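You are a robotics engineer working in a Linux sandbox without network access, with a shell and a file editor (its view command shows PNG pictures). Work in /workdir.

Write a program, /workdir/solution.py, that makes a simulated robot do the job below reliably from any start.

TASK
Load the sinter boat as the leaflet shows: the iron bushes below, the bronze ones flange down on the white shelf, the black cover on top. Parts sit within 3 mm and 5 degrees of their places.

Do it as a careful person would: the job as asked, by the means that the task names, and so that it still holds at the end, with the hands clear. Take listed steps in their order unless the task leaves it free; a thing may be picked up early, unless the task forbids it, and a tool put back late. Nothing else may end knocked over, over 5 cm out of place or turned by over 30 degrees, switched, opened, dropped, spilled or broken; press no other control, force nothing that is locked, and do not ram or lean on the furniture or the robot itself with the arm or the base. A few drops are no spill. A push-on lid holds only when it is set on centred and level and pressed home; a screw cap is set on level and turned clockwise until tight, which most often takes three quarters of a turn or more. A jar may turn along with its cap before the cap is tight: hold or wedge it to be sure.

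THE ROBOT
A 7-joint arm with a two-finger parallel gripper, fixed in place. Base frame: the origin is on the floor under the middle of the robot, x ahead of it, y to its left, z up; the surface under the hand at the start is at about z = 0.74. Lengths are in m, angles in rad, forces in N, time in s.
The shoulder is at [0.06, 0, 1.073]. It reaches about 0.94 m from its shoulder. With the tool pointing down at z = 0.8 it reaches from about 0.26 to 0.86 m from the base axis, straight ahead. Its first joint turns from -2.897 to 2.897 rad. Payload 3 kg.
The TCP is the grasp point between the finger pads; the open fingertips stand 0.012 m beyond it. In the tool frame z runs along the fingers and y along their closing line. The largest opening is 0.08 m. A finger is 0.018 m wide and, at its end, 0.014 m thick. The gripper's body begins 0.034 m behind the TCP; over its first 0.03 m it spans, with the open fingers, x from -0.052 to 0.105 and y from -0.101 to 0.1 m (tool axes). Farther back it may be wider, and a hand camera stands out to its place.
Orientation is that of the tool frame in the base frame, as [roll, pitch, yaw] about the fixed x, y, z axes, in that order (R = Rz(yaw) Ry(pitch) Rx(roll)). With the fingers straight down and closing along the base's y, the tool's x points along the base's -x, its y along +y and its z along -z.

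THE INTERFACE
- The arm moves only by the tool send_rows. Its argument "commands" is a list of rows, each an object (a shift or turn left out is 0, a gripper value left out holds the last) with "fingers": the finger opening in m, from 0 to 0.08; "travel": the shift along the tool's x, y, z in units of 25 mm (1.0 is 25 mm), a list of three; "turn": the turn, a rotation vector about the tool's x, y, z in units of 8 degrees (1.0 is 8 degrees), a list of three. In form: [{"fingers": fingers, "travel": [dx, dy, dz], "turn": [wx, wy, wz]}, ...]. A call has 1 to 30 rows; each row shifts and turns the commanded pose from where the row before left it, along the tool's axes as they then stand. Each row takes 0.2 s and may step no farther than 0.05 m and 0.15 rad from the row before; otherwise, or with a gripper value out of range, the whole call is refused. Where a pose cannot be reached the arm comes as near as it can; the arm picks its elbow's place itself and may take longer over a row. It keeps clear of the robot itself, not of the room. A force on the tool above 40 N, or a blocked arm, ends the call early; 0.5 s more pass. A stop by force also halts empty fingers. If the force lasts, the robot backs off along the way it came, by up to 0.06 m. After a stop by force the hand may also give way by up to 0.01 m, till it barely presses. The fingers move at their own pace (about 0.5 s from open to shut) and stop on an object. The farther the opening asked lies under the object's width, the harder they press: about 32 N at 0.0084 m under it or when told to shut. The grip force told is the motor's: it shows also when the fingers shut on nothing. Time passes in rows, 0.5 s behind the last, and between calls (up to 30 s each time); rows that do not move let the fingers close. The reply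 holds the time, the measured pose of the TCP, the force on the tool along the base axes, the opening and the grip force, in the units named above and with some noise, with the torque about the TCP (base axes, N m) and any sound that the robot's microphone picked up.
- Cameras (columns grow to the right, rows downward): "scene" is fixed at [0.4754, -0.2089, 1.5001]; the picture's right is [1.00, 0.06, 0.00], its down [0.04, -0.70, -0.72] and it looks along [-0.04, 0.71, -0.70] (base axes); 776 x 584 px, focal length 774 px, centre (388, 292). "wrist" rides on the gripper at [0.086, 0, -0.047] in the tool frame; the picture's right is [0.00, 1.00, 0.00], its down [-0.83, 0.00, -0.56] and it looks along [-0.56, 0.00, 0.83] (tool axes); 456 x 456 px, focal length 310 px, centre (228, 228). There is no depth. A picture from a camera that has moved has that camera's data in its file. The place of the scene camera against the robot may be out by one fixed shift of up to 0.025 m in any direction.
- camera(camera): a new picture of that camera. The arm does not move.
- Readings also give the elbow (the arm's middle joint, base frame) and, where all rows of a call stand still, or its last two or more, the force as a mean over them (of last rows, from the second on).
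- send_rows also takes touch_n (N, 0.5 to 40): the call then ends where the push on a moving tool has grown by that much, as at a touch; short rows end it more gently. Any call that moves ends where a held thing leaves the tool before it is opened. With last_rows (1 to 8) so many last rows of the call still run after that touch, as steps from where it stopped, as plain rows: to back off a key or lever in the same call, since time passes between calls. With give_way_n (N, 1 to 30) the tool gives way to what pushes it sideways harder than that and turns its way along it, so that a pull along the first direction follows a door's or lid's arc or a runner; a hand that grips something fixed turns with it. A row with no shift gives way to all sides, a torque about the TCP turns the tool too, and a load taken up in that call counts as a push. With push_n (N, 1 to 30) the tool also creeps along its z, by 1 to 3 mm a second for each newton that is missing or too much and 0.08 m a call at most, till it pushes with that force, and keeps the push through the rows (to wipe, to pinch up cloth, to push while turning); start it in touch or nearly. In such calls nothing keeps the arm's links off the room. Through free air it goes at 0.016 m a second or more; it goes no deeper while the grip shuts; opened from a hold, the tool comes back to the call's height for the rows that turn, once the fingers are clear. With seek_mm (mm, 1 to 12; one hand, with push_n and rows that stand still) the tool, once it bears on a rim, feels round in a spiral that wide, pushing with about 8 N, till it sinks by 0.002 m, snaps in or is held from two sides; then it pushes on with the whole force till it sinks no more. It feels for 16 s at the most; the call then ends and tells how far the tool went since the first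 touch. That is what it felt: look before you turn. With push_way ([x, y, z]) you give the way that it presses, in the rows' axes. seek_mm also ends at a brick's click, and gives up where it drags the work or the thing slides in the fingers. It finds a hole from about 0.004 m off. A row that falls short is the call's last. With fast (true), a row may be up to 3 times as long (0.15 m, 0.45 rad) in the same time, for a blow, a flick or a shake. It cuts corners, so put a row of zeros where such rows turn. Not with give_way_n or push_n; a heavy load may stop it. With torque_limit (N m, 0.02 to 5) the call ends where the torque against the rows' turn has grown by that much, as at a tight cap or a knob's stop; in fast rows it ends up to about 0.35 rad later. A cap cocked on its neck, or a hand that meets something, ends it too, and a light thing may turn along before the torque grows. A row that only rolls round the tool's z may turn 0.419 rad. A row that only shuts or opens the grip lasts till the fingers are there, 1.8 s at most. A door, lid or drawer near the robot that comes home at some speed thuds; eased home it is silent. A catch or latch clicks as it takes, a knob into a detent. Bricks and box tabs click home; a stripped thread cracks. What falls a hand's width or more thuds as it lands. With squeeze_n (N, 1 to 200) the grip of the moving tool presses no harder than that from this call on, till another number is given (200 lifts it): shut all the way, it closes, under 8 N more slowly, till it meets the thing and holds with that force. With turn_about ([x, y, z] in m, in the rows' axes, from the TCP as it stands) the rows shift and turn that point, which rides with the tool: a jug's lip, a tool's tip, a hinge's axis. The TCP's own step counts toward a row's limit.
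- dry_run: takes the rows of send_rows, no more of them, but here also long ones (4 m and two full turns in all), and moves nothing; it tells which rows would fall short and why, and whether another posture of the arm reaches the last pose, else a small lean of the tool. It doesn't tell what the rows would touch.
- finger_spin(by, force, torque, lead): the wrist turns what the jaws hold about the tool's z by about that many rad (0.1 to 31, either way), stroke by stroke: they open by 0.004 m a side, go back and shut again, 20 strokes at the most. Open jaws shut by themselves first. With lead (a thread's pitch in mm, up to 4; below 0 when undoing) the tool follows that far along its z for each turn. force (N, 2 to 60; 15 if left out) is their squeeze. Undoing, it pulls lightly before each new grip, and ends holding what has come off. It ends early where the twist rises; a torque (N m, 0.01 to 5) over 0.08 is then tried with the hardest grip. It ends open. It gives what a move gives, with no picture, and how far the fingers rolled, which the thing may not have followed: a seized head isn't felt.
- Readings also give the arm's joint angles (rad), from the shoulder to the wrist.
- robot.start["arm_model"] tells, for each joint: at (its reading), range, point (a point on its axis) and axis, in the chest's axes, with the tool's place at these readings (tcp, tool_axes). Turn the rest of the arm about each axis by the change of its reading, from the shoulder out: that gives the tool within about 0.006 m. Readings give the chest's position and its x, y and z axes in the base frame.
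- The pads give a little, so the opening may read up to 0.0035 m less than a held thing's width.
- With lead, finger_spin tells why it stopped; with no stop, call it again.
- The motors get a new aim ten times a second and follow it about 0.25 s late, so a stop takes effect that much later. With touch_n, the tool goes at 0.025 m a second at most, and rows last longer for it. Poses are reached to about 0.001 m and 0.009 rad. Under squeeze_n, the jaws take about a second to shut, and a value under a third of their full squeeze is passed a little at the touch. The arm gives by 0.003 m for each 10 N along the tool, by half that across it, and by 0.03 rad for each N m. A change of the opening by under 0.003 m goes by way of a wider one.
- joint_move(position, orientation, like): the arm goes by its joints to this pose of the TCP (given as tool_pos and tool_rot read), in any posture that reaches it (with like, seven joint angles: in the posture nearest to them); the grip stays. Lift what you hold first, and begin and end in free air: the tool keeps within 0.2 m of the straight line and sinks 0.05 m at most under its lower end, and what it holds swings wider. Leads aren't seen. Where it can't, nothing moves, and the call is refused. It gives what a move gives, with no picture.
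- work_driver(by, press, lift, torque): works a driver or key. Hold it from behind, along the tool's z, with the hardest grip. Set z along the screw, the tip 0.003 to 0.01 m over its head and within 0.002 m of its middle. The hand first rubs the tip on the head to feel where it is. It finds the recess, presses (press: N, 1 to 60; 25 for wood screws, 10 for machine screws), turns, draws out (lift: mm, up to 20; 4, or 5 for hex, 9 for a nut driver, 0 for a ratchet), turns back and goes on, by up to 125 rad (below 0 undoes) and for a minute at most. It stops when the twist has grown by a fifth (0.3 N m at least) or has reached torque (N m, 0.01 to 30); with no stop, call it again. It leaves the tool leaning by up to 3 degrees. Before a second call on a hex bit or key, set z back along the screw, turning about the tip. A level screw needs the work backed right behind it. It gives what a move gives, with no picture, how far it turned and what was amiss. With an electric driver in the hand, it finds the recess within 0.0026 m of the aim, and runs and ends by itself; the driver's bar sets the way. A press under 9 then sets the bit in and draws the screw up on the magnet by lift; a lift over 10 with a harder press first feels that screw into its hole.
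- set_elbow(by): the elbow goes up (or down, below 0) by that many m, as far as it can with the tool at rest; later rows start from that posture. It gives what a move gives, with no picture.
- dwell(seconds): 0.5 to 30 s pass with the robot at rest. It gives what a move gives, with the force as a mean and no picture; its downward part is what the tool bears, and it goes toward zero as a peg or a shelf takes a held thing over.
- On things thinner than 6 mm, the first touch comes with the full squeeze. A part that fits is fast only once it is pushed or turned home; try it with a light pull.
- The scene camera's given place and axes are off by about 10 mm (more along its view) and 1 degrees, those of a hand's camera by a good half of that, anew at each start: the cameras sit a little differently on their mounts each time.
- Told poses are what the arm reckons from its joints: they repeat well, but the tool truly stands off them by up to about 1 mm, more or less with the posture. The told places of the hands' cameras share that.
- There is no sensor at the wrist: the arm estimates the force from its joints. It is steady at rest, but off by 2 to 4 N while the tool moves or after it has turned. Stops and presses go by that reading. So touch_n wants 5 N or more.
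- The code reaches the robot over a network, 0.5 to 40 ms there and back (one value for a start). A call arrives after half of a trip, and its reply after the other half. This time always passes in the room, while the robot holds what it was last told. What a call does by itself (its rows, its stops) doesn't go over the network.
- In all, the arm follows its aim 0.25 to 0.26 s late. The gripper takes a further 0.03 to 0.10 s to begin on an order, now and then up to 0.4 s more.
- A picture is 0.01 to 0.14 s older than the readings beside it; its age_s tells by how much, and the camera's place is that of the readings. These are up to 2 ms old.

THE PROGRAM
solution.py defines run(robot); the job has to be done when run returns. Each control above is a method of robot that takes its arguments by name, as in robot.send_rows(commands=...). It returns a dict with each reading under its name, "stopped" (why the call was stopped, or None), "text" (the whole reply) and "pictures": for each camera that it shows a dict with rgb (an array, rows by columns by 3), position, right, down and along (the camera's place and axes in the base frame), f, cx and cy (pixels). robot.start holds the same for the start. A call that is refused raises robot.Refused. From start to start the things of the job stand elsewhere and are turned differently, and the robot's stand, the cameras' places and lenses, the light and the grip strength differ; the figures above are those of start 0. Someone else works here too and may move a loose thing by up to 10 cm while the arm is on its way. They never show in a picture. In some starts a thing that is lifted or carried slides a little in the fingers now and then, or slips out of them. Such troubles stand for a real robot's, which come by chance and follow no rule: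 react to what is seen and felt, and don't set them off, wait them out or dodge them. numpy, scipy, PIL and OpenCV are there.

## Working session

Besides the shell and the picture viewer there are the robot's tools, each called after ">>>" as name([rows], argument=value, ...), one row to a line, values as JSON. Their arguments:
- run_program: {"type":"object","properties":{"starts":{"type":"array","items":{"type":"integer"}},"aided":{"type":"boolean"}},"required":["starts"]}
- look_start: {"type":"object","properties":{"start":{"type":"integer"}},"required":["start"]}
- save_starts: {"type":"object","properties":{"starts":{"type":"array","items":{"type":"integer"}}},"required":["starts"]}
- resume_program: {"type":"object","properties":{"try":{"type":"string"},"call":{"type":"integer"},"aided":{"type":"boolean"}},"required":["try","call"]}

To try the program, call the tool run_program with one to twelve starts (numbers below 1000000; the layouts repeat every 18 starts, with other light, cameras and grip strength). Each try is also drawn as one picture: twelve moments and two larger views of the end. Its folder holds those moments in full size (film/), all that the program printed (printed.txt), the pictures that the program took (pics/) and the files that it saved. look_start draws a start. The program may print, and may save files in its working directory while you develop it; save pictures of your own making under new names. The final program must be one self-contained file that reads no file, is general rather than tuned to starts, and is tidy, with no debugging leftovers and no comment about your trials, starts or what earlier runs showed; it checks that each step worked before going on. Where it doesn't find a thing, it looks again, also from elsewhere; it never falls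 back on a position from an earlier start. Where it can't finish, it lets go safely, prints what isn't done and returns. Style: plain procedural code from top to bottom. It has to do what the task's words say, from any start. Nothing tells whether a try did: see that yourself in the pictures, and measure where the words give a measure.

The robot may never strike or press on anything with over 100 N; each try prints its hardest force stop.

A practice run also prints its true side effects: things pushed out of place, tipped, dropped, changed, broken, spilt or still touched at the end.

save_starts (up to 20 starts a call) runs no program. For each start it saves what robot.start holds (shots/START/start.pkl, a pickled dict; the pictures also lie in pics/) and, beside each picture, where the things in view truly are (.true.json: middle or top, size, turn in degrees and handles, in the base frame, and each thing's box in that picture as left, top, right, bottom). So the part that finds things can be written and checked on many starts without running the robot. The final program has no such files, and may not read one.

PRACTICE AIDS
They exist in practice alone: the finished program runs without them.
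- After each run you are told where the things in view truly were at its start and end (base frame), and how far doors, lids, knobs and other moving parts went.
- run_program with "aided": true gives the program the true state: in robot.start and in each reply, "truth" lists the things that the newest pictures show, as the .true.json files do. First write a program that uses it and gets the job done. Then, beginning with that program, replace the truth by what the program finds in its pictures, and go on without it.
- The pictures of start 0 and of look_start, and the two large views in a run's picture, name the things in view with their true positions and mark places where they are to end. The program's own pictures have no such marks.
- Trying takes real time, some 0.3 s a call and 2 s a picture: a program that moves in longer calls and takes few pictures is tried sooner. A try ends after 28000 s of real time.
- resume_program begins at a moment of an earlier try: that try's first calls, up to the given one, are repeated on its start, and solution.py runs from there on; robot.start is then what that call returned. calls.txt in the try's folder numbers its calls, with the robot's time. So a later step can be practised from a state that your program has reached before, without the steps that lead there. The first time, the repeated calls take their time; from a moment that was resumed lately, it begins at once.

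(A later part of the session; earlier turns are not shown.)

```bash
cd /workdir; cat src/g_plan.py
```

```text
# ---------------------------------------------------------------- planning

world = {"fixed": [], "loose": [], "loaded": []}
snags = []  # poses of the tool from which taking a part went wrong
BOX_MARKS = np.array([(x, y, z) for x in (-1, 1) for y in (-1, 1) for z in np.linspace(-1, 1, 4)])
# A gap to a flat support may be smaller than others; the leaflet is given a wide berth.
TRUST = {"table": 4, "tray": 4, "fixture": 2, "boat": 2, "rest": 3, "leaflet": 0.4}
GRIP_HEIGHTS = {"iron": (0.020, 0.024), "bronze": (0.0185, 0.021), "prop": (0.033, 0.039)}
TIPS = np.radians([0, -16, 16, -24, 24, -32, 32])
EASY_SPIN = np.pi / 2


def things(*but):
    return [body for group in world.values() for body in group if not any(body is b for b in but)]


@functools.lru_cache(maxsize=64)
def hand_shape(opening):
    """Middles, half sizes and edge points of the hand's boxes, with a margin round its body."""
    boxes = hand_boxes(opening)
    middles, halves = boxes.mean(1), (boxes[:, 1] - boxes[:, 0]) / 2
    halves[6:] += 0.002
    return middles, halves, (middles[:, None] + halves[:, None] * BOX_MARKS).reshape(-1, 3)


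def room(tool, opening, bodies):
    """The hand's least gap to the table and the bodies, each weighed by its trust."""
    middles, halves, corners = hand_shape(opening)
    corners = at(tool, corners)
    lowest = corners[:, 2].min()
    least = TRUST["table"] * (lowest - TABLE)
    for body in sorted(bodies, key=lambda body: norm(body["pos"] - tool["pos"])):
        if least <= 0 or norm(body["pos"] - tool["pos"]) > 0.55:
            break
        points = at(body, rims(body["kind"]))
        if points[:, 2].max() > lowest - 0.04:
            apart = outside(np.abs(within(tool, points)[:, None] - middles) - halves).min()
            least = min(least, TRUST.get(body["kind"], 1) * min(apart, gap(body, corners).min()))
    return least


def room_for(part, bodies):
    """The least gap between a thing and the table or the bodies."""
    points = at(part, rims(part["kind"]))
    gaps = [min(gap(body, points).min(), gap(part, at(body, rims(body["kind"]))).min())
            for body in bodies if norm(body["pos"] - part["pos"]) < 0.5]
    return min(gaps + [points[:, 2].min() - TABLE])


def crowding(space):
    return 1.5 * max(0.0, 1 - space / 0.008) ** 2 + 6 * (space < 0.002)


def carried(tool, grip):
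    """Where a thing is, given its pose in the tool's axes."""
    return thing(grip["kind"], at(tool, grip["pos"]), tool["rot"] @ grip["rot"])


def grip_on(tool, part):
    return thing(part["kind"], within(tool, part["pos"]), tool["rot"].T @ part["rot"])


def tool_for(grip, place):
    rot = place["rot"] @ grip["rot"].T
    return pose(place["pos"] - rot @ grip["pos"], rot)


def endwise(grip):
    return abs(grip["rot"][1, 2]) > 0.8


@functools.lru_cache(maxsize=None)
def pad_marks(kind, by_the_ends):
    """Points of a part that the pads may meet, each with the radius of the part round it."""
    if kind in FLAT:
        return np.array([(x, y, z, 0) for x in np.arange(-0.104, 0.105, 0.004)
                         for y in (-0.027, 0.027) for z in np.arange(0, 0.009, 0.002)])
    if by_the_ends:
        return np.array([(k * x, k * y, z, 0) for x, y, z in rims(kind) for k in (0.6, 0.8, 1)])
    return np.array([(0, 0, z, radius) for _, _, z0, z1, radius in solids(kind, "rods")
                     for z in np.arange(z0, z1, 0.001)])


def bite(grip):
    """Where the pads meet a part: its width there, its offset between them, the length in touch."""
    marks = pad_marks(grip["kind"], endwise(grip))
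    x, y, z = at(grip, marks[:, :3]).T
    on_pads = (np.abs(x) < 0.008) & (z > -0.009) & (z < 0.011)
    if not on_pads.any():
        return 0.0, 0.0, 0.0
    sides = np.array([y + marks[:, 3], marks[:, 3] - y])[:, on_pads]
    left, right = sides.max(1)
    touching = (sides > sides.max(1, keepdims=True) - 0.0012).sum(1).min()
    return left + right, (left - right) / 2, 0.001 * touching * (left + right > 0.015)


def lever(tool, part):
    """How far a plate's middle lies to the side of the fingers, so that its weight may swing it."""
    return norm((middle(part) - tool["pos"])[:2]) if part["kind"] in FLAT else 0.0


def tipped(part, angle):
    """A standing part tipped over the edge of its foot, about its own x."""
    edge = at(part, [0, -np.sign(angle) * solids(part["kind"], "rods")[0][4], 0])
    rot = turn(angle * part["rot"][:, 0])
    return thing(part["kind"], edge + rot @ (part["pos"] - edge), rot @ part["rot"])


def round_holds(part):
    """A bush or prop as it may be held, its y along the closing line; the fingers may tip a tall one."""
    ends = [part] + ([upended(part)] if part["kind"] == "iron" and lean(part) > 1 else [])
    tips = TIPS if part["kind"] == "prop" and lean(part) < 0.1 else TIPS[:1]
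    for body in ends:
        axis = body["rot"][:, 2]
        across = np.cross(UP, axis if norm(axis[:2]) > 0.1 else body["pos"] - arm["shoulder"])
        across = unit(across - axis * (across @ axis))
        for angle in np.radians(np.arange(0, 360, 15)):
            y = turn(axis * angle) @ across
            held = thing(body["kind"], body["pos"], np.column_stack([np.cross(y, axis), y, axis]))
            if abs(y[2]) < 0.45:
                yield from ((3 * bool(tip) + 4 * abs(tip), tipped(held, tip)) for tip in tips)


def round_grasps(part):
    """Ways to take a bush or prop across its axis: cost, tool, and the part as it is then held."""
    for extra, held in round_holds(part):
        for tilt in np.radians(np.arange(-136, 137, 8)):
            rot = held["rot"] @ DOWN @ turn([0, tilt, 0])
            for k, height in enumerate(GRIP_HEIGHTS[part["kind"]] if rot[2, 2] < -0.6 else ()):
                for short, lower in ((0, 0), (0.005, 0), (0.009, 0), (0.012, 0), (0.013, 0.005), (0.015, 0.006)):
                    cost = extra + 2 * abs(tilt) + 1 + rot[2, 2] + abs(rot[2, 1]) + 0.15 * k + 60 * short + 200 * lower
                    yield cost, pose(at(held, [0, 0, height - lower]) - short * rot[:, 2], rot), held


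def end_grasps(part):
    """Ways to take a lying bush or prop by its ends."""
    axis = part["rot"][:, 2]
    centre = at(part, [0, 0, solids(part["kind"], "rods")[-1][3] / 2])
    for y in (axis, -axis) if abs(axis[2]) < 0.45 else ():
        x = unit(np.cross(y, UP))
        for tilt in np.radians(np.arange(-48, 49, 8)):
            rot = np.column_stack([x, y, np.cross(x, y)]) @ DOWN @ turn([0, tilt, 0])
            for short in (0, 0.005, 0.009, 0.012):
                yield 6 + 2 * abs(tilt) + 60 * short, pose(centre - short * rot[:, 2], rot), part


def plate_grasps(part):
    """Ways to take a plate across its width."""
    for half_turn in (0, np.pi):
        held = dict(part, rot=part["rot"] @ about_z(half_turn))
        for tilt in np.radians([0, -8, 8, -16, 16, 24, 32, 40]):
            for skew in np.radians([0, -5, 5, -9, 9, -12, 12]):
                rot = held["rot"] @ turn([skew, 0, 0]) @ DOWN @ turn([0, tilt, 0])
                for x in (0, -0.012, 0.012, -0.032, 0.032, -0.078, 0.078):
                    for y in (0, -0.005, 0.005, -0.008, 0.008):
                        for z in (0.006, 0.009):
                            cost = 2 * abs(tilt) + 4 * abs(skew) + 40 * abs(x) + 30 * abs(y) + 40 * z
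                            yield cost, pose(at(held, [x, y, z]), rot), held


def plan_place(grip, place, opening):
    """The cost and the tool's pose for setting the held part at its place; None if there is no way."""
    options = []
    for angle in np.radians(np.arange(0, 360, 15 if grip["kind"] in ROUND else 180)):
        tool = tool_for(grip, dict(place, rot=about_z(angle) @ place["rot"]))
        options.append((0.5 * abs(np.sin(angle)) + 0.05 * abs(to_polar(tool)[3] - EASY_SPIN), tool))
    best = None
    for cost, tool in sorted(options, key=lambda option: option[0]):
        if best and cost >= best[0]:
            break
        space = room(tool, opening, things())
        if space > 0.003 and (not best or cost + crowding(space) < best[0]) and in_reach(tool):
            best = (cost + crowding(space), tool)
    return best


def way_out(tool, opening, held, others):
    """The shift, mostly none, after which hand and part can rise past the loaded plates; or None."""
    roofs = [body for body in others if "step" in body and body["kind"] in FLAT
             and gap(body, middle(held)) < 0.15 and body["pos"][2] > middle(held)[2]]
    lifts = np.outer(np.arange(0.008, 0.13, 0.006), UP) if roofs else []
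    if any(room(shifted(tool, lift), opening, roofs) < 0.003 for lift in lifts):
        return None
    for aside in [np.zeros(3)] + [about_z(k * np.pi / 4) @ [length, 0, 0.002]
                                  for length in (0.015, 0.03, 0.05) for k in range(8)]:
        moved = shifted(held, aside)
        if (all(room_for(shifted(moved, lift), roofs) > 0.004 for lift in lifts)
                and (not aside.any() or min(room_for(moved, others), room(shifted(tool, aside), opening, others)) > 0)):
            return aside
    return None


def squared(grip):
    """The grip once the pads have turned the part parallel to themselves."""
    x, y = grip["rot"][:, 0], np.array([0.0, 1.0, 0.0])
    return grip if endwise(grip) else dict(grip, rot=np.column_stack([x, y, np.cross(x, y)]))


def plan_grasp(part, place=None, without=()):
    """The best way to take the part, and whether it can go straight to the place; or None."""
    others, best, placings = things(part, *without), None, {}
    options = [*round_grasps(part), *end_grasps(part)] if part["kind"] in ROUND else plate_grasps(part)
    for cost, tool, held in sorted(options, key=lambda option: option[0]):
        if best and cost >= best["cost"]:
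            break
        spare = spare_reach(tool)
        if spare < 0.001:
            continue
        cost += 4 * sum(norm(tool["pos"] - snag["pos"]) < 0.015 and abs(tool["rot"][:, 1] @ snag["rot"][:, 1]) > 0.9
                        for snag in snags)
        width, offset, _ = bite(grip_on(tool, part))
        for slack in (0.015, 0.008):
            opening = round(min(0.08, width + 2 * abs(offset) + slack), 3)
            lift = max(0, TABLE + 0.0013 - at(tool, hand_shape(opening)[2])[:, 2].min())
            trial = shifted(tool, lift * UP)
            grip = grip_on(trial, held)
            width, offset, touching = bite(grip)
            total = (cost + 40 * (0.015 - slack) + 60 * max(0, 0.012 - touching) + 30 * max(0, 0.02 - spare)
                     + 200 * max(0, 0.004 - spare) + 0.05 * abs(to_polar(trial)[3] - EASY_SPIN))
            if touching < 0.003 + 0.1 * lever(trial, part) or lift > 0.014 or best and total >= best["cost"]:
                continue
            space = room(trial, opening, others)
            if space < (0.002 if part["kind"] in ROUND else 0.001) or room(trial, opening, [part]) < 0.002:
                continue
            grip["pos"][1] -= offset
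            square = abs(trial["rot"][:, 1] @ part["rot"][:, 2]) < 0.05
            firm = square and touching > 0.0035 and lever(trial, part) < 0.04
            key = tuple(np.round(np.r_[grip["pos"] * 500, grip["rot"][2] * 30, firm]))
            if key not in placings:
                placings[key] = firm and place and plan_place(grip, place, round(width + 0.008, 3))
            tilt = 0 if endwise(grip) else np.arctan2(grip["rot"][0, 2], -grip["rot"][2, 2])
            detour = 3 + 5 * max(0, tilt - 0.85, -0.6 - tilt)
            total += crowding(space) + (placings[key][0] if placings[key] else detour)
            if (not best or total < best["cost"]) and in_reach(trial):
                aside = way_out(trial, opening, held, others)
                if aside is not None:
                    best = {"cost": total, "tool": trial, "opening": opening, "width": width,
                            "grip": squared(grip), "direct": bool(placings[key]), "aside": aside}
    return best


def slide_starts(plate, side, way):
    """Poses from which shut fingers can push a plate's side or drag it by its top, each with its options."""
    for spin, tilt in itertools.product(np.pi / 2 * np.arange(4), (0, 0.3, -0.3)):
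        rot = about_z(heading(way) + spin) @ DOWN @ turn([0, tilt, 0])
        tips = hand_shape(0.0)[2][:2 * len(BOX_MARKS)] @ rot.T
        over = (0.002 - tips[:, 2].min()) * UP
        yield pose(side - ((tips @ way).max() + 0.004) * way + over, rot), {"touch_n": 12}
        if not tilt and middle(plate)[2] < TABLE + PLATE:
            yield pose(at(plate, [PITCH / 2, 0, PLATE]) + over, rot), {"push_n": 8}


def plan_slide(plate):
    """The start, the shift and the options of a slide after which the plate can be taken; or None."""
    others = things(plate)
    sides = at(plate, [(-0.105, 0, 0), (0.105, 0, 0), (0, -0.027, 0), (0, 0.027, 0)])
    for length, side in itertools.product((0.03, 0.045, 0.06, 0.09, 0.13, 0.18), sides):
        way = unit((plate["pos"] - side) * [1, 1, 0])
        shifts = np.outer(np.linspace(0, length, 12), way)
        gaps = [room_for(shifted(plate, shift + 0.002 * UP), others) for shift in shifts]
        if min(gaps) < min(0, gaps[0]) - 0.002 or not on_the_table(sides + shifts[-1]):
            continue
        starts = [(first, options) for first, options in slide_starts(plate, side, way)
                  if room(first, 0.0, [plate]) > 0.001 and in_reach(first) and in_reach(shifted(first, shifts[-1]))
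                  and all(room(shifted(first, shift), 0.0, others) > 0.002 for shift in shifts)]
        grasp = starts and plan_grasp(shifted(plate, shifts[-1]), None, [plate])
        if grasp and grasp["cost"] < 10:
            return starts[0][0], shifts[-1], starts[0][1]
    return None


def free_table(points):
    """How far round each point the table was seen to be bare."""
    return sample(table["free"], (points - table["corner"])[:, :2] / CELL)


def plan_set_down(grip, opening):
    """The tool's pose for standing the held part on a free spot of the table, as upright as can be."""
    rows, columns = np.nonzero(table["free"][::6, ::6] > 0.045)
    spots = table["corner"] + 6 * CELL * np.column_stack([columns, rows, 0 * rows])
    radius = norm((spots - arm["shoulder"])[:, :2])
    spots = spots[(radius > 0.42) & (radius < 0.72)]
    space = np.min([gap(body, spots + 0.01 * UP) for body in things()], 0)
    space = np.minimum(space, free_table(spots))
    spots = spots[np.argsort(0.1 * norm(spots - arm["tool"]["pos"]) - np.minimum(space, 0.11))][:150:3]
    tilts = sorted(np.radians(np.arange(-48, 53, 2)),
                   key=lambda tilt: lean({"rot": DOWN @ turn([0, tilt, 0]) @ grip["rot"]}) + 0.1 * abs(tilt))
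    for tilt in tilts:
        for spot in spots:
            for spin in (0, EASY_SPIN, np.pi, -EASY_SPIN):
                rot = about_z(heading(spot - arm["shoulder"]) + spin) @ DOWN @ turn([0, tilt, 0])
                tool = pose(spot - rot @ grip["pos"], rot)
                foot = at(carried(tool, grip), rims(grip["kind"]))
                hand = at(tool, hand_shape(opening)[2])
                tool = shifted(tool, (TABLE - min(foot[:, 2].min(), hand[:, 2].min() - 0.001)) * UP)
                if (to_polar(tool)[1] > 0.4 and free_table(foot).min() > 0.025
                        and room(tool, opening, things()) > 0.0035
                        and room_for(shifted(carried(tool, grip), 0.02 * UP), things()) > 0.015 and in_reach(tool)):
                    return tool
    raise Trouble("no free spot on the table")


def viewpoint(point, distance, spin, unlike=()):
    """A free pose, near the given spin, from which the camera sees the point otherwise than those views."""
    bearing, options = heading(point - arm["shoulder"]), []
    plates = [body for body in things() if body["kind"] in FLAT and 0.004 < gap(body, point) < 0.1]
    for turned in spin + np.pi / 8 * np.arange(-12, 13):
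        for tilt in (0.2, 0.0, 0.45, -0.25):
            rot = about_z(bearing + turned) @ DOWN @ turn([0, tilt, 0])
            ray = rot @ arm["lens"]["rot"] @ unit(np.array([0, -0.2, 1]))
            alike = sum(ray @ unit(point - camera(view)["pos"]) > 0.93 for view in unlike)
            hidden = any(hidden_by(plate, point[None], point - distance * ray, -0.003)[0] for plate in plates)
            for farther in (1, 1.25, 1.6):
                cost = 0.3 * abs(turned - spin) + 0.8 * abs(tilt - 0.2) + farther + 2 * alike + 3 * hidden
                options.append((cost, pose(point - farther * distance * ray - rot @ arm["lens"]["pos"], rot)))
    for _, tool in sorted(options, key=lambda option: option[0]):
        if spare_reach(tool) > 0.01 and room(tool, 0.08, things()) > 0.015 and in_reach(tool):
            return tool
    raise Trouble("no place to look from")


def go(goal, fingers=None):
    """Takes the tool up, across and down to the goal, no higher than it needs to pass clear."""
    if abs(arm["joints"][2]) > (1.9 if arm["held"] else 1.3):
        untwist()
    start, opening = arm["aim"], round(max(arm["opening"], fingers or 0), 3)
    step = 0.025 if arm["held"] else 0.04

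    def clear(tool):
        part = arm["held"] and carried(tool, arm["held"])
        return (room(tool, opening, things()) > 0.012
                and (not part or room_for(part, things()) > 0.012 + lever(tool, part)))

    lifts = (0, 0.02, 0.04, 0.06, 0.09, 0.13, 0.18, 0.25)
    for steepest, lift, radius in itertools.product((1.0, 0.06, 0.0), lifts, (1.0, 0.6, 0.45)):
        height = max(start["pos"][2], goal["pos"][2]) + lift
        ends = [shifted(tool, min(steepest, height - tool["pos"][2]) * UP) for tool in (start, goal)]
        inner = [from_polar(p[0], min(p[1], radius), height, *p[3:]) for p in map(to_polar, ends)]
        across = [ends[0]]
        for stop in inner + ends[1:]:
            across += between(across[-1], stop, step)
        if all(map(clear, across)) and all(map(in_reach, across[::2])):
            up = between(start, ends[0], 0.025)
            return move(up + across + between(ends[1], goal, 0.025), fingers, len(up))
    raise Trouble("no clear way for the hand")
```

```bash
cd /workdir; cat src/h_look.py src/f_arm.py
```

```text
# ---------------------------------------------------------------- keeping track of things

SURE = 0.6  # a thing with a lower score is looked at again before it is believed
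ghosts = []  # places where a part seemed to be and was not


def look_at(point, distance=0.2, spin=None, unlike=(), fingers=None):
    go(viewpoint(point, distance, to_polar(arm["tool"])[3] if spin is None else spin, unlike), fingers)
    return snap()


def sweep(bearing, shift=0.0):
    """Pictures of the table to both sides of a bearing, from a near and a far arc."""
    stops = [from_polar(bearing + a + shift, 0.42, 1.02, 0, 0, 0.2) for a in np.linspace(0.75, -0.75, 6)]
    stops += [from_polar(bearing + a - shift, 0.66, 1.0, 0, 0, 0.12) for a in np.linspace(-0.66, 0.66, 7)]
    views = []
    for stop in stops:
        if room(stop, 0.08, things()) > 0.015:
            go(stop, 0.08)
            views.append(snap())
    return views


def telling(views, body, others):
    """The views that would show a fair share of the body's outline."""
    return [view for view in views if outline(view, body, others)[3] > 0.2]


def measure(part, views):
    """The thing as the views show it near where it was; None if it is not there."""
    others, kind = things(part), part["kind"]
    if kind in MIDDLE:
        settle = settle_round if kind in ROUND else settle_plate
        body = settle(part, views, others, floor_under(middle(part), others))
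    else:
        body = best_of([fit(part, views, LEVEL, others, WIDE)], views, others)
    there = body["score"] > 0.35 and agreement(body, telling(views, body, others)[-1:], others) > 0.3
    return body if there and (kind not in MIDDLE or plausible(body, views, others)) else None


def refit(body, view, others, span=0.003):
    """A thing that stands level at a known height, moved sideways to where the view shows it."""
    near = slide_onto(body, [view], grid(span, 0.0005), others)[0]
    return best_of([fit(near, [view], SLIDING, others, NEAR)], [view], others)


def forget(body):
    for group in world.values():
        group[:] = [other for other in group if other is not body]


def missing(kind):
    return COUNT[kind] - sum(body["kind"] == kind for body in things())


def covered(body):
    """Whether a loaded plate lies over a loaded part."""
    return any(other["kind"] in FLAT and other["pos"][2] > body["pos"][2] + 0.02 for other in world["loaded"])


def drop_the_gone(views, area):
    """Forgets the things in the area that the views show to be no longer there."""
    for body in world["loose"] + ([] if any(map(missing, FLAT)) else world["loaded"][::-1]):
        loose = any(body is other for other in world["loose"])
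        near = showing(telling(views, body, things(body)), body["pos"] + 0.065 * UP, things(body), 3)
        if len(near) > 1 and np.abs(body["pos"] - area[0])[:2].max() < area[1] and (loose or not covered(body)):
            found = measure(body, near[::-1])
            if found and loose:
                body.update(found)
            elif not found or norm(middle(found) - middle(body)) > 0.007:
                forget(body)


def candidates(kind, views, area):
    """What might be a missing thing, on the table, the boat or the stack; the likeliest first."""
    boat = world["fixed"][0]
    levels = [(TABLE, area)]
    if kind in MIDDLE and norm((boat["pos"] - area[0])[:2]) < area[1] + 0.1:
        heights = [boat["pos"][2] + z for z in (BASE_TOP, SHELF_TOP, SHELF_TOP + SHOULDER)]
        levels += [(z, (boat["pos"], 0.18)) for z in heights
                   if z == heights[0] or any(body["pos"][2] + 0.06 > z for body in world["loaded"])]
    found = []
    for level, where in levels:
        if missing(kind) > sum(body["score"] > SURE for body in found):
            found += (find_round if kind in ROUND else find_slab)(kind, views, where, things(), level)
    return sorted(found, key=lambda body: 0.06 * norm(body["pos"] - area[0]) / area[1] - body["score"]
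                  + 0.15 * sum(norm(middle(body) - ghost) < 0.02 for ghost in ghosts if kind in MIDDLE))


def confirmed(part):
    """A part that was poorly seen, as two closer views show it; None if it is not there."""
    views = []
    try:
        for _ in range(2):
            views.append(look_at(middle(part), 0.2 if part["kind"] in ROUND else 0.25, unlike=views, fingers=0.08))
    except Trouble:
        return None
    return highest(filter(None, [measure(part, views)]), 0.42)


def clashes(part):
    """Whether a bush or prop would take the same room as a known one."""
    return part["kind"] in ROUND and any(overlap(part, other) for other in things() if other["kind"] in ROUND)


def find_the_missing(views, area, kinds=tuple(COUNT)):
    """Adds the missing things that the views show; takes a closer look at the doubtful ones."""
    for kind in kinds:
        doubts = 0
        for body in candidates(kind, views, area) if missing(kind) else []:
            if not missing(kind) or doubts == 4 or clashes(body):
                continue
            if kind in MIDDLE and body["score"] < SURE:
                seen, body = body, confirmed(body)
                if not body or clashes(body):
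                    ghosts.append(middle(seen))
                    doubts += 1
                    continue
            world["loose"].append(body)


def search(point):
    """Looks round a point from three sides and brings what is known of that place up to date."""
    out = (point - arm["shoulder"]) * [1, 1, 0]
    point = np.r_[(point - unit(out) * max(0, norm(out) - 0.82))[:2], TABLE + 0.02]
    views = []
    for _ in range(3):
        views.append(look_at(point, 0.3, unlike=views, fingers=0.08))
    find_the_missing(views, (point, 0.26), FLAT)
    drop_the_gone(views, (point, 0.18))
    find_the_missing(views, (point, 0.26))


def search_everywhere(shift):
    boat = world["fixed"][0]
    views = sweep(heading(boat["pos"] - arm["shoulder"]), shift)
    find_the_missing(views, (boat["pos"], 0.62), FLAT)
    drop_the_gone(views, (boat["pos"], 0.62))
    find_the_missing(views, (boat["pos"], 0.62))


def locate_boat(shift):
    """The boat, roughly, and the views of a sweep over the table round it."""
    scene = make_view(arm["robot"].camera(camera="scene")["pictures"]["scene"] if shift
                      else arm["robot"].start["pictures"]["scene"])
    guess = find_boat(scene)
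    centre = guess["pos"] if guess else at_height(scene, scene["centre"], TABLE)
    views = sweep(heading(centre - arm["shoulder"]), shift)
    boat = highest(filter(None, map(find_boat, showing(views, centre, most=2) if guess and not shift else views)))
    if not boat:
        raise Trouble("the boat was not found")
    boat = thing("boat", np.r_[boat["pos"][:2], TABLE + 0.004], about_z(heading(boat["rot"][:, 0])))
    if heading(boat["rot"].T @ (boat["pos"] - arm["shoulder"])) < 0:
        boat["rot"] = boat["rot"] @ about_z(np.pi)
    return boat, views


def measure_boat(boat, views):
    """Looks at the boat from all sides and fits the hand camera's mount on it; gives it and the new views."""
    close = []
    for spin, tilt, distance in ((-1.4, 0.25, 0.24), (0, -0.05, 0.22), (0, 0.45, 0.22),
                                 (1.57, 0, 0.2), (1.57, 0.45, 0.22), (3.0, 0.15, 0.22)):
        rot = about_z(heading(boat["rot"][:, 1]) + spin) @ DOWN @ turn([0, tilt, 0])
        eye = at(boat, [0, 0, 0.025]) - distance * rot @ arm["lens"]["rot"][:, 2]
        tool = pose(eye - rot @ arm["lens"]["pos"], rot)
        if in_reach(tool) and room(tool, 0.08, things()) > 0.015:
            go(tool)
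            close.append(snap())
    marks = at(boat, [(x, y, BASE_TOP) for x in (-END, 0, END) for y in (-0.03, 0, 0.03)])
    wide = [view for view in views if in_sight(view, marks).sum() >= 5]
    for span, used in ((0.021, close), (0.012, close + wide), (0.005, close + wide)):
        seen = [boat_in(view, boat, span) for view in used]
        used = [(view, body) for view, body in zip(used, seen) if body["score"] > 0.4]
        if len(used) < 3:
            raise Trouble("the boat was not seen well enough")
        boat, misfit = calibrate(boat, *zip(*used))
    if misfit > 1.5:
        raise Trouble("the pictures of the boat do not agree")
    return thing("boat", np.r_[boat["pos"][:2], TABLE + 0.004], about_z(heading(boat["rot"][:, 0]))), close


def survey(shift):
    """Finds the boat, the leaflet, the free parts of the table and all that lies on it."""
    boat, views = locate_boat(shift)
    area = (boat["pos"], 0.62)
    learn_table_colour(views)
    world["fixed"] = list(filter(None, [boat, find_leaflet(views, area)]))
    boat, close = measure_boat(boat, views)
    world["fixed"] = list(filter(None, [boat, thing("fixture", boat["pos"] - 0.004 * UP, boat["rot"]),
                                        find_leaflet(views, area)]))
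    bare = bare_table(views, area)
    table["corner"] = np.r_[area[0][:2] - area[1], TABLE]
    table["outline"] = table_outline(bare, table["corner"])
    table["free"] = CELL * cv2.distanceTransform(bare, cv2.DIST_L2, 3)
    find_the_missing(views + close, area)


def find_the_work():
    """Surveys the table; where that fails, does it again from other places."""
    for shift in (0, 0.15, -0.15):
        for group in list(world.values()) + [ghosts, snags]:
            group.clear()
        mount.update(shift=np.zeros(3), turn=np.eye(3))
        try:
            return survey(shift)
        except Trouble as trouble:
            print("Trouble:", trouble)
    raise Hopeless("the work was not found")
# ---------------------------------------------------------------- the arm

DOWN = np.diag([-1.0, 1.0, -1.0])
SPIN_RANGE = (-1.9, 3.5)
WRIST = (0.2067, 0.088)  # the wrist's middle lies so far behind the TCP, and so far off the tool's axis
STRETCH = 0.719  # and at most so far from the shoulder
arm = {}


class Trouble(Exception):
    """A step did not go as planned."""


class Hopeless(Exception):
    """The job cannot be finished."""


def read(reply):
    arm["tool"] = pose(reply["tool_pos"], Rotation.from_euler("xyz", reply["tool_rot"]).as_matrix())
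    arm["opening"] = reply["grip_width"]
    arm["force"] = np.array(reply["contact_force"])
    arm["joints"] = np.array(reply["joint angles"])


def connect(robot):
    model, chest = robot.start["arm_model"], robot.start["chest position"]
    arm.clear()
    arm.update(robot=robot, held=None, rest=np.array(model["at"]), limits=np.array(model["range"]),
               points=np.array(model["point"]) + chest, axes=unit(np.array(model["axis"])))
    read(robot.start)
    arm["home"] = arm["aim"] = arm["tool"]
    arm["shoulder"] = arm["points"][1]
    lens = make_view(robot.start["pictures"]["wrist"])
    arm["lens"] = pose(within(arm["tool"], lens["given_pos"]), arm["tool"]["rot"].T @ lens["given_rot"])


def forward(joints):
    """The tool's pose at these joint angles, and its rates of change with them."""
    rot, shift, points, axes = np.eye(3), np.zeros(3), [], []
    for point, axis, angle in zip(arm["points"], arm["axes"], joints - arm["rest"]):
        points.append(rot @ point + shift)
        axes.append(rot @ axis)
        rot = rot @ turn(axis * angle)
        shift = points[-1] - rot @ point
    tool = pose(rot @ arm["home"]["pos"] + shift, rot @ arm["home"]["rot"])
    return tool, np.hstack([np.cross(axes, tool["pos"] - points), axes]).T


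def to_polar(tool):
    """A pose as bearing, radius, height, spin and the two parts of its slant."""
    out = tool["pos"] - arm["shoulder"]
    bearing = heading(out)
    rot = about_z(-bearing) @ tool["rot"] @ DOWN.T
    axis = np.cross(UP, rot[:, 2])
    slant = unit(axis) * np.arctan2(norm(axis), rot[2, 2])
    half = np.mean(SPIN_RANGE)
    spin = half + wrap(heading((turn(-slant) @ rot)[:, 0]) - half)
    return np.array([bearing, norm(out[:2]), tool["pos"][2], spin, slant[0], slant[1]])


def from_polar(bearing, radius, height, spin=0.0, slant_side=0.0, slant_in=0.0):
    pos = arm["shoulder"] * [1, 1, 0] + about_z(bearing) @ [radius, 0, height]
    return pose(pos, about_z(bearing) @ turn([slant_side, slant_in, 0]) @ about_z(spin) @ DOWN)


def spare_reach(tool):
    """How much farther the wrist could go from the shoulder."""
    to_wrist = tool["pos"] - WRIST[0] * tool["rot"][:, 2] - arm["shoulder"]
    along = to_wrist @ tool["rot"][:, 2]
    return STRETCH - np.hypot(np.sqrt(to_wrist @ to_wrist - along ** 2) - WRIST[1], along)


def plain_posture(tool):
    """Rough joint angles for a pose, with the elbow up."""
    bearing, radius, _, spin, _, _ = to_polar(tool)
    return np.array([bearing, 2.2 * radius - 0.9, 0, 3.2 - 2.4 * radius, 0, 1.4, -spin])


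def in_reach(tool):
    _, radius, _, spin, _, _ = to_polar(tool)
    if not SPIN_RANGE[0] < spin < SPIN_RANGE[1] or radius < 0.24 or spare_reach(tool) < 0:
        return False
    low, high = arm["limits"].T + [[0.04], [-0.04]]
    joints = plain_posture(tool)
    scale = np.array([1, 1, 1, 0.25, 0.25, 0.25])
    free = np.array([1, 1, 0.5, 1, 1, 1, 1])
    for _ in range(40):
        now, rates = forward(joints)
        miss = np.r_[tool["pos"] - now["pos"], turn_between(now["rot"], tool["rot"])] * scale
        if norm(miss) < 0.0005:
            return True
        rates = rates * scale[:, None] * free
        step = free * (rates.T @ np.linalg.solve(rates @ rates.T + (1e-5 + 0.02 * norm(miss)) * np.eye(6), miss))
        joints = np.clip(joints + step / max(1, 2 * np.abs(step).max()), low, high)
    return False


def between(a, b, step=0.04, angle=0.13):
    """Poses from a to b: a straight line for short ways, an arc round the robot for long ones."""
    way, twist = b["pos"] - a["pos"], turn_between(a["rot"], b["rot"])
    if norm(way[:2]) < 0.12 and norm(twist) < 0.25:
        n = int(max(norm(way) / step, norm(twist) / angle)) + 1
        return [pose(a["pos"] + way * k / n, turn(twist * k / n) @ a["rot"]) for k in range(1, n + 1)]
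    p, q = to_polar(a), to_polar(b)
    change = np.abs(q - p)
    length = norm(change[:3] * [max(p[1], q[1]), 1, 1])
    n = int(max(length / step, (change[0] + change[3] + norm(change[4:])) / angle)) + 1
    return [from_polar(*(p + (q - p) * k / n)) for k in range(1, n + 1)]


def rows_through(poses, last):
    rows = []
    for nxt in poses:
        rows.append({"travel": (within(last, nxt["pos"]) / 0.025).tolist(),
                     "turn": (turn_between(last["rot"], nxt["rot"]) @ last["rot"] / np.radians(8)).tolist()})
        last = nxt
    return rows


def send(poses, fingers=None, from_row=0, **options):
    """Moves the tool through the poses; tells why it stopped early, or None."""
    for first in range(0, len(poses), 30):
        part = poses[first:first + 30]
        rows = rows_through(part, arm["aim"])
        if fingers is not None and 0 <= from_row - first < 30:
            rows[from_row - first]["fingers"] = float(fingers)
        try:
            reply = arm["robot"].send_rows(commands=rows, **options)
        except arm["robot"].Refused as refusal:
            raise Trouble("a move was refused: %s" % refusal)
        read(reply)
        miss = arm["tool"]["pos"] - part[-1]["pos"]
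        twist = turn_between(part[-1]["rot"], arm["tool"]["rot"])
        if reply["stopped"] or norm(miss) > 0.012:
            arm["aim"] = arm["tool"]
            return reply["stopped"] or "fell short"
        arm["aim"] = pose(part[-1]["pos"] + 0.25 * miss, turn(0.25 * twist) @ part[-1]["rot"])
    return None


def move(poses, fingers=None, from_row=0):
    why = send(poses + poses[-1:], fingers, from_row)
    if why:
        raise Trouble("a move stopped: %s" % why)


def straight(goal, step=0.03):
    move(between(arm["aim"], goal, step))


def rise(by):
    """Lifts the tool by that much, or as far as the arm can."""
    top = shifted(arm["tool"], by * UP)
    send(between(arm["aim"], top, 0.03) + [top])


def feel(goal, force=7.0):
    """Moves the tool slowly in a line until it is there or touches; tells how far it fell short."""
    send(between(arm["aim"], goal, 0.0025), touch_n=force)
    return norm(goal["pos"] - arm["tool"]["pos"])


def set_fingers(opening):
    send([arm["aim"]] * 2, opening)


def untwist():
    """Lifts the hand high over the table and brings the arm back to its plain posture there."""
    rise(0.1)
    bearing, _, _, spin, _, _ = to_polar(arm["tool"])
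    high = from_polar(bearing, 0.5, 1.12, spin)
    send(between(arm["aim"], high))
    try:
        read(arm["robot"].joint_move(position=high["pos"].tolist(), like=plain_posture(high).tolist(),
                                     orientation=Rotation.from_matrix(high["rot"]).as_euler("xyz").tolist()))
    except arm["robot"].Refused as refusal:
        print("The arm keeps its posture:", refusal)
    arm["aim"] = arm["tool"]


def snap():
    """A picture of the hand camera."""
    picture = arm["robot"].camera(camera="wrist")["pictures"]["wrist"]
    view = make_view(picture, arm["opening"])
    rot = view["given_rot"] @ arm["lens"]["rot"].T
    view["tool"] = pose(view["given_pos"] - rot @ arm["lens"]["pos"], rot)
    return view
```

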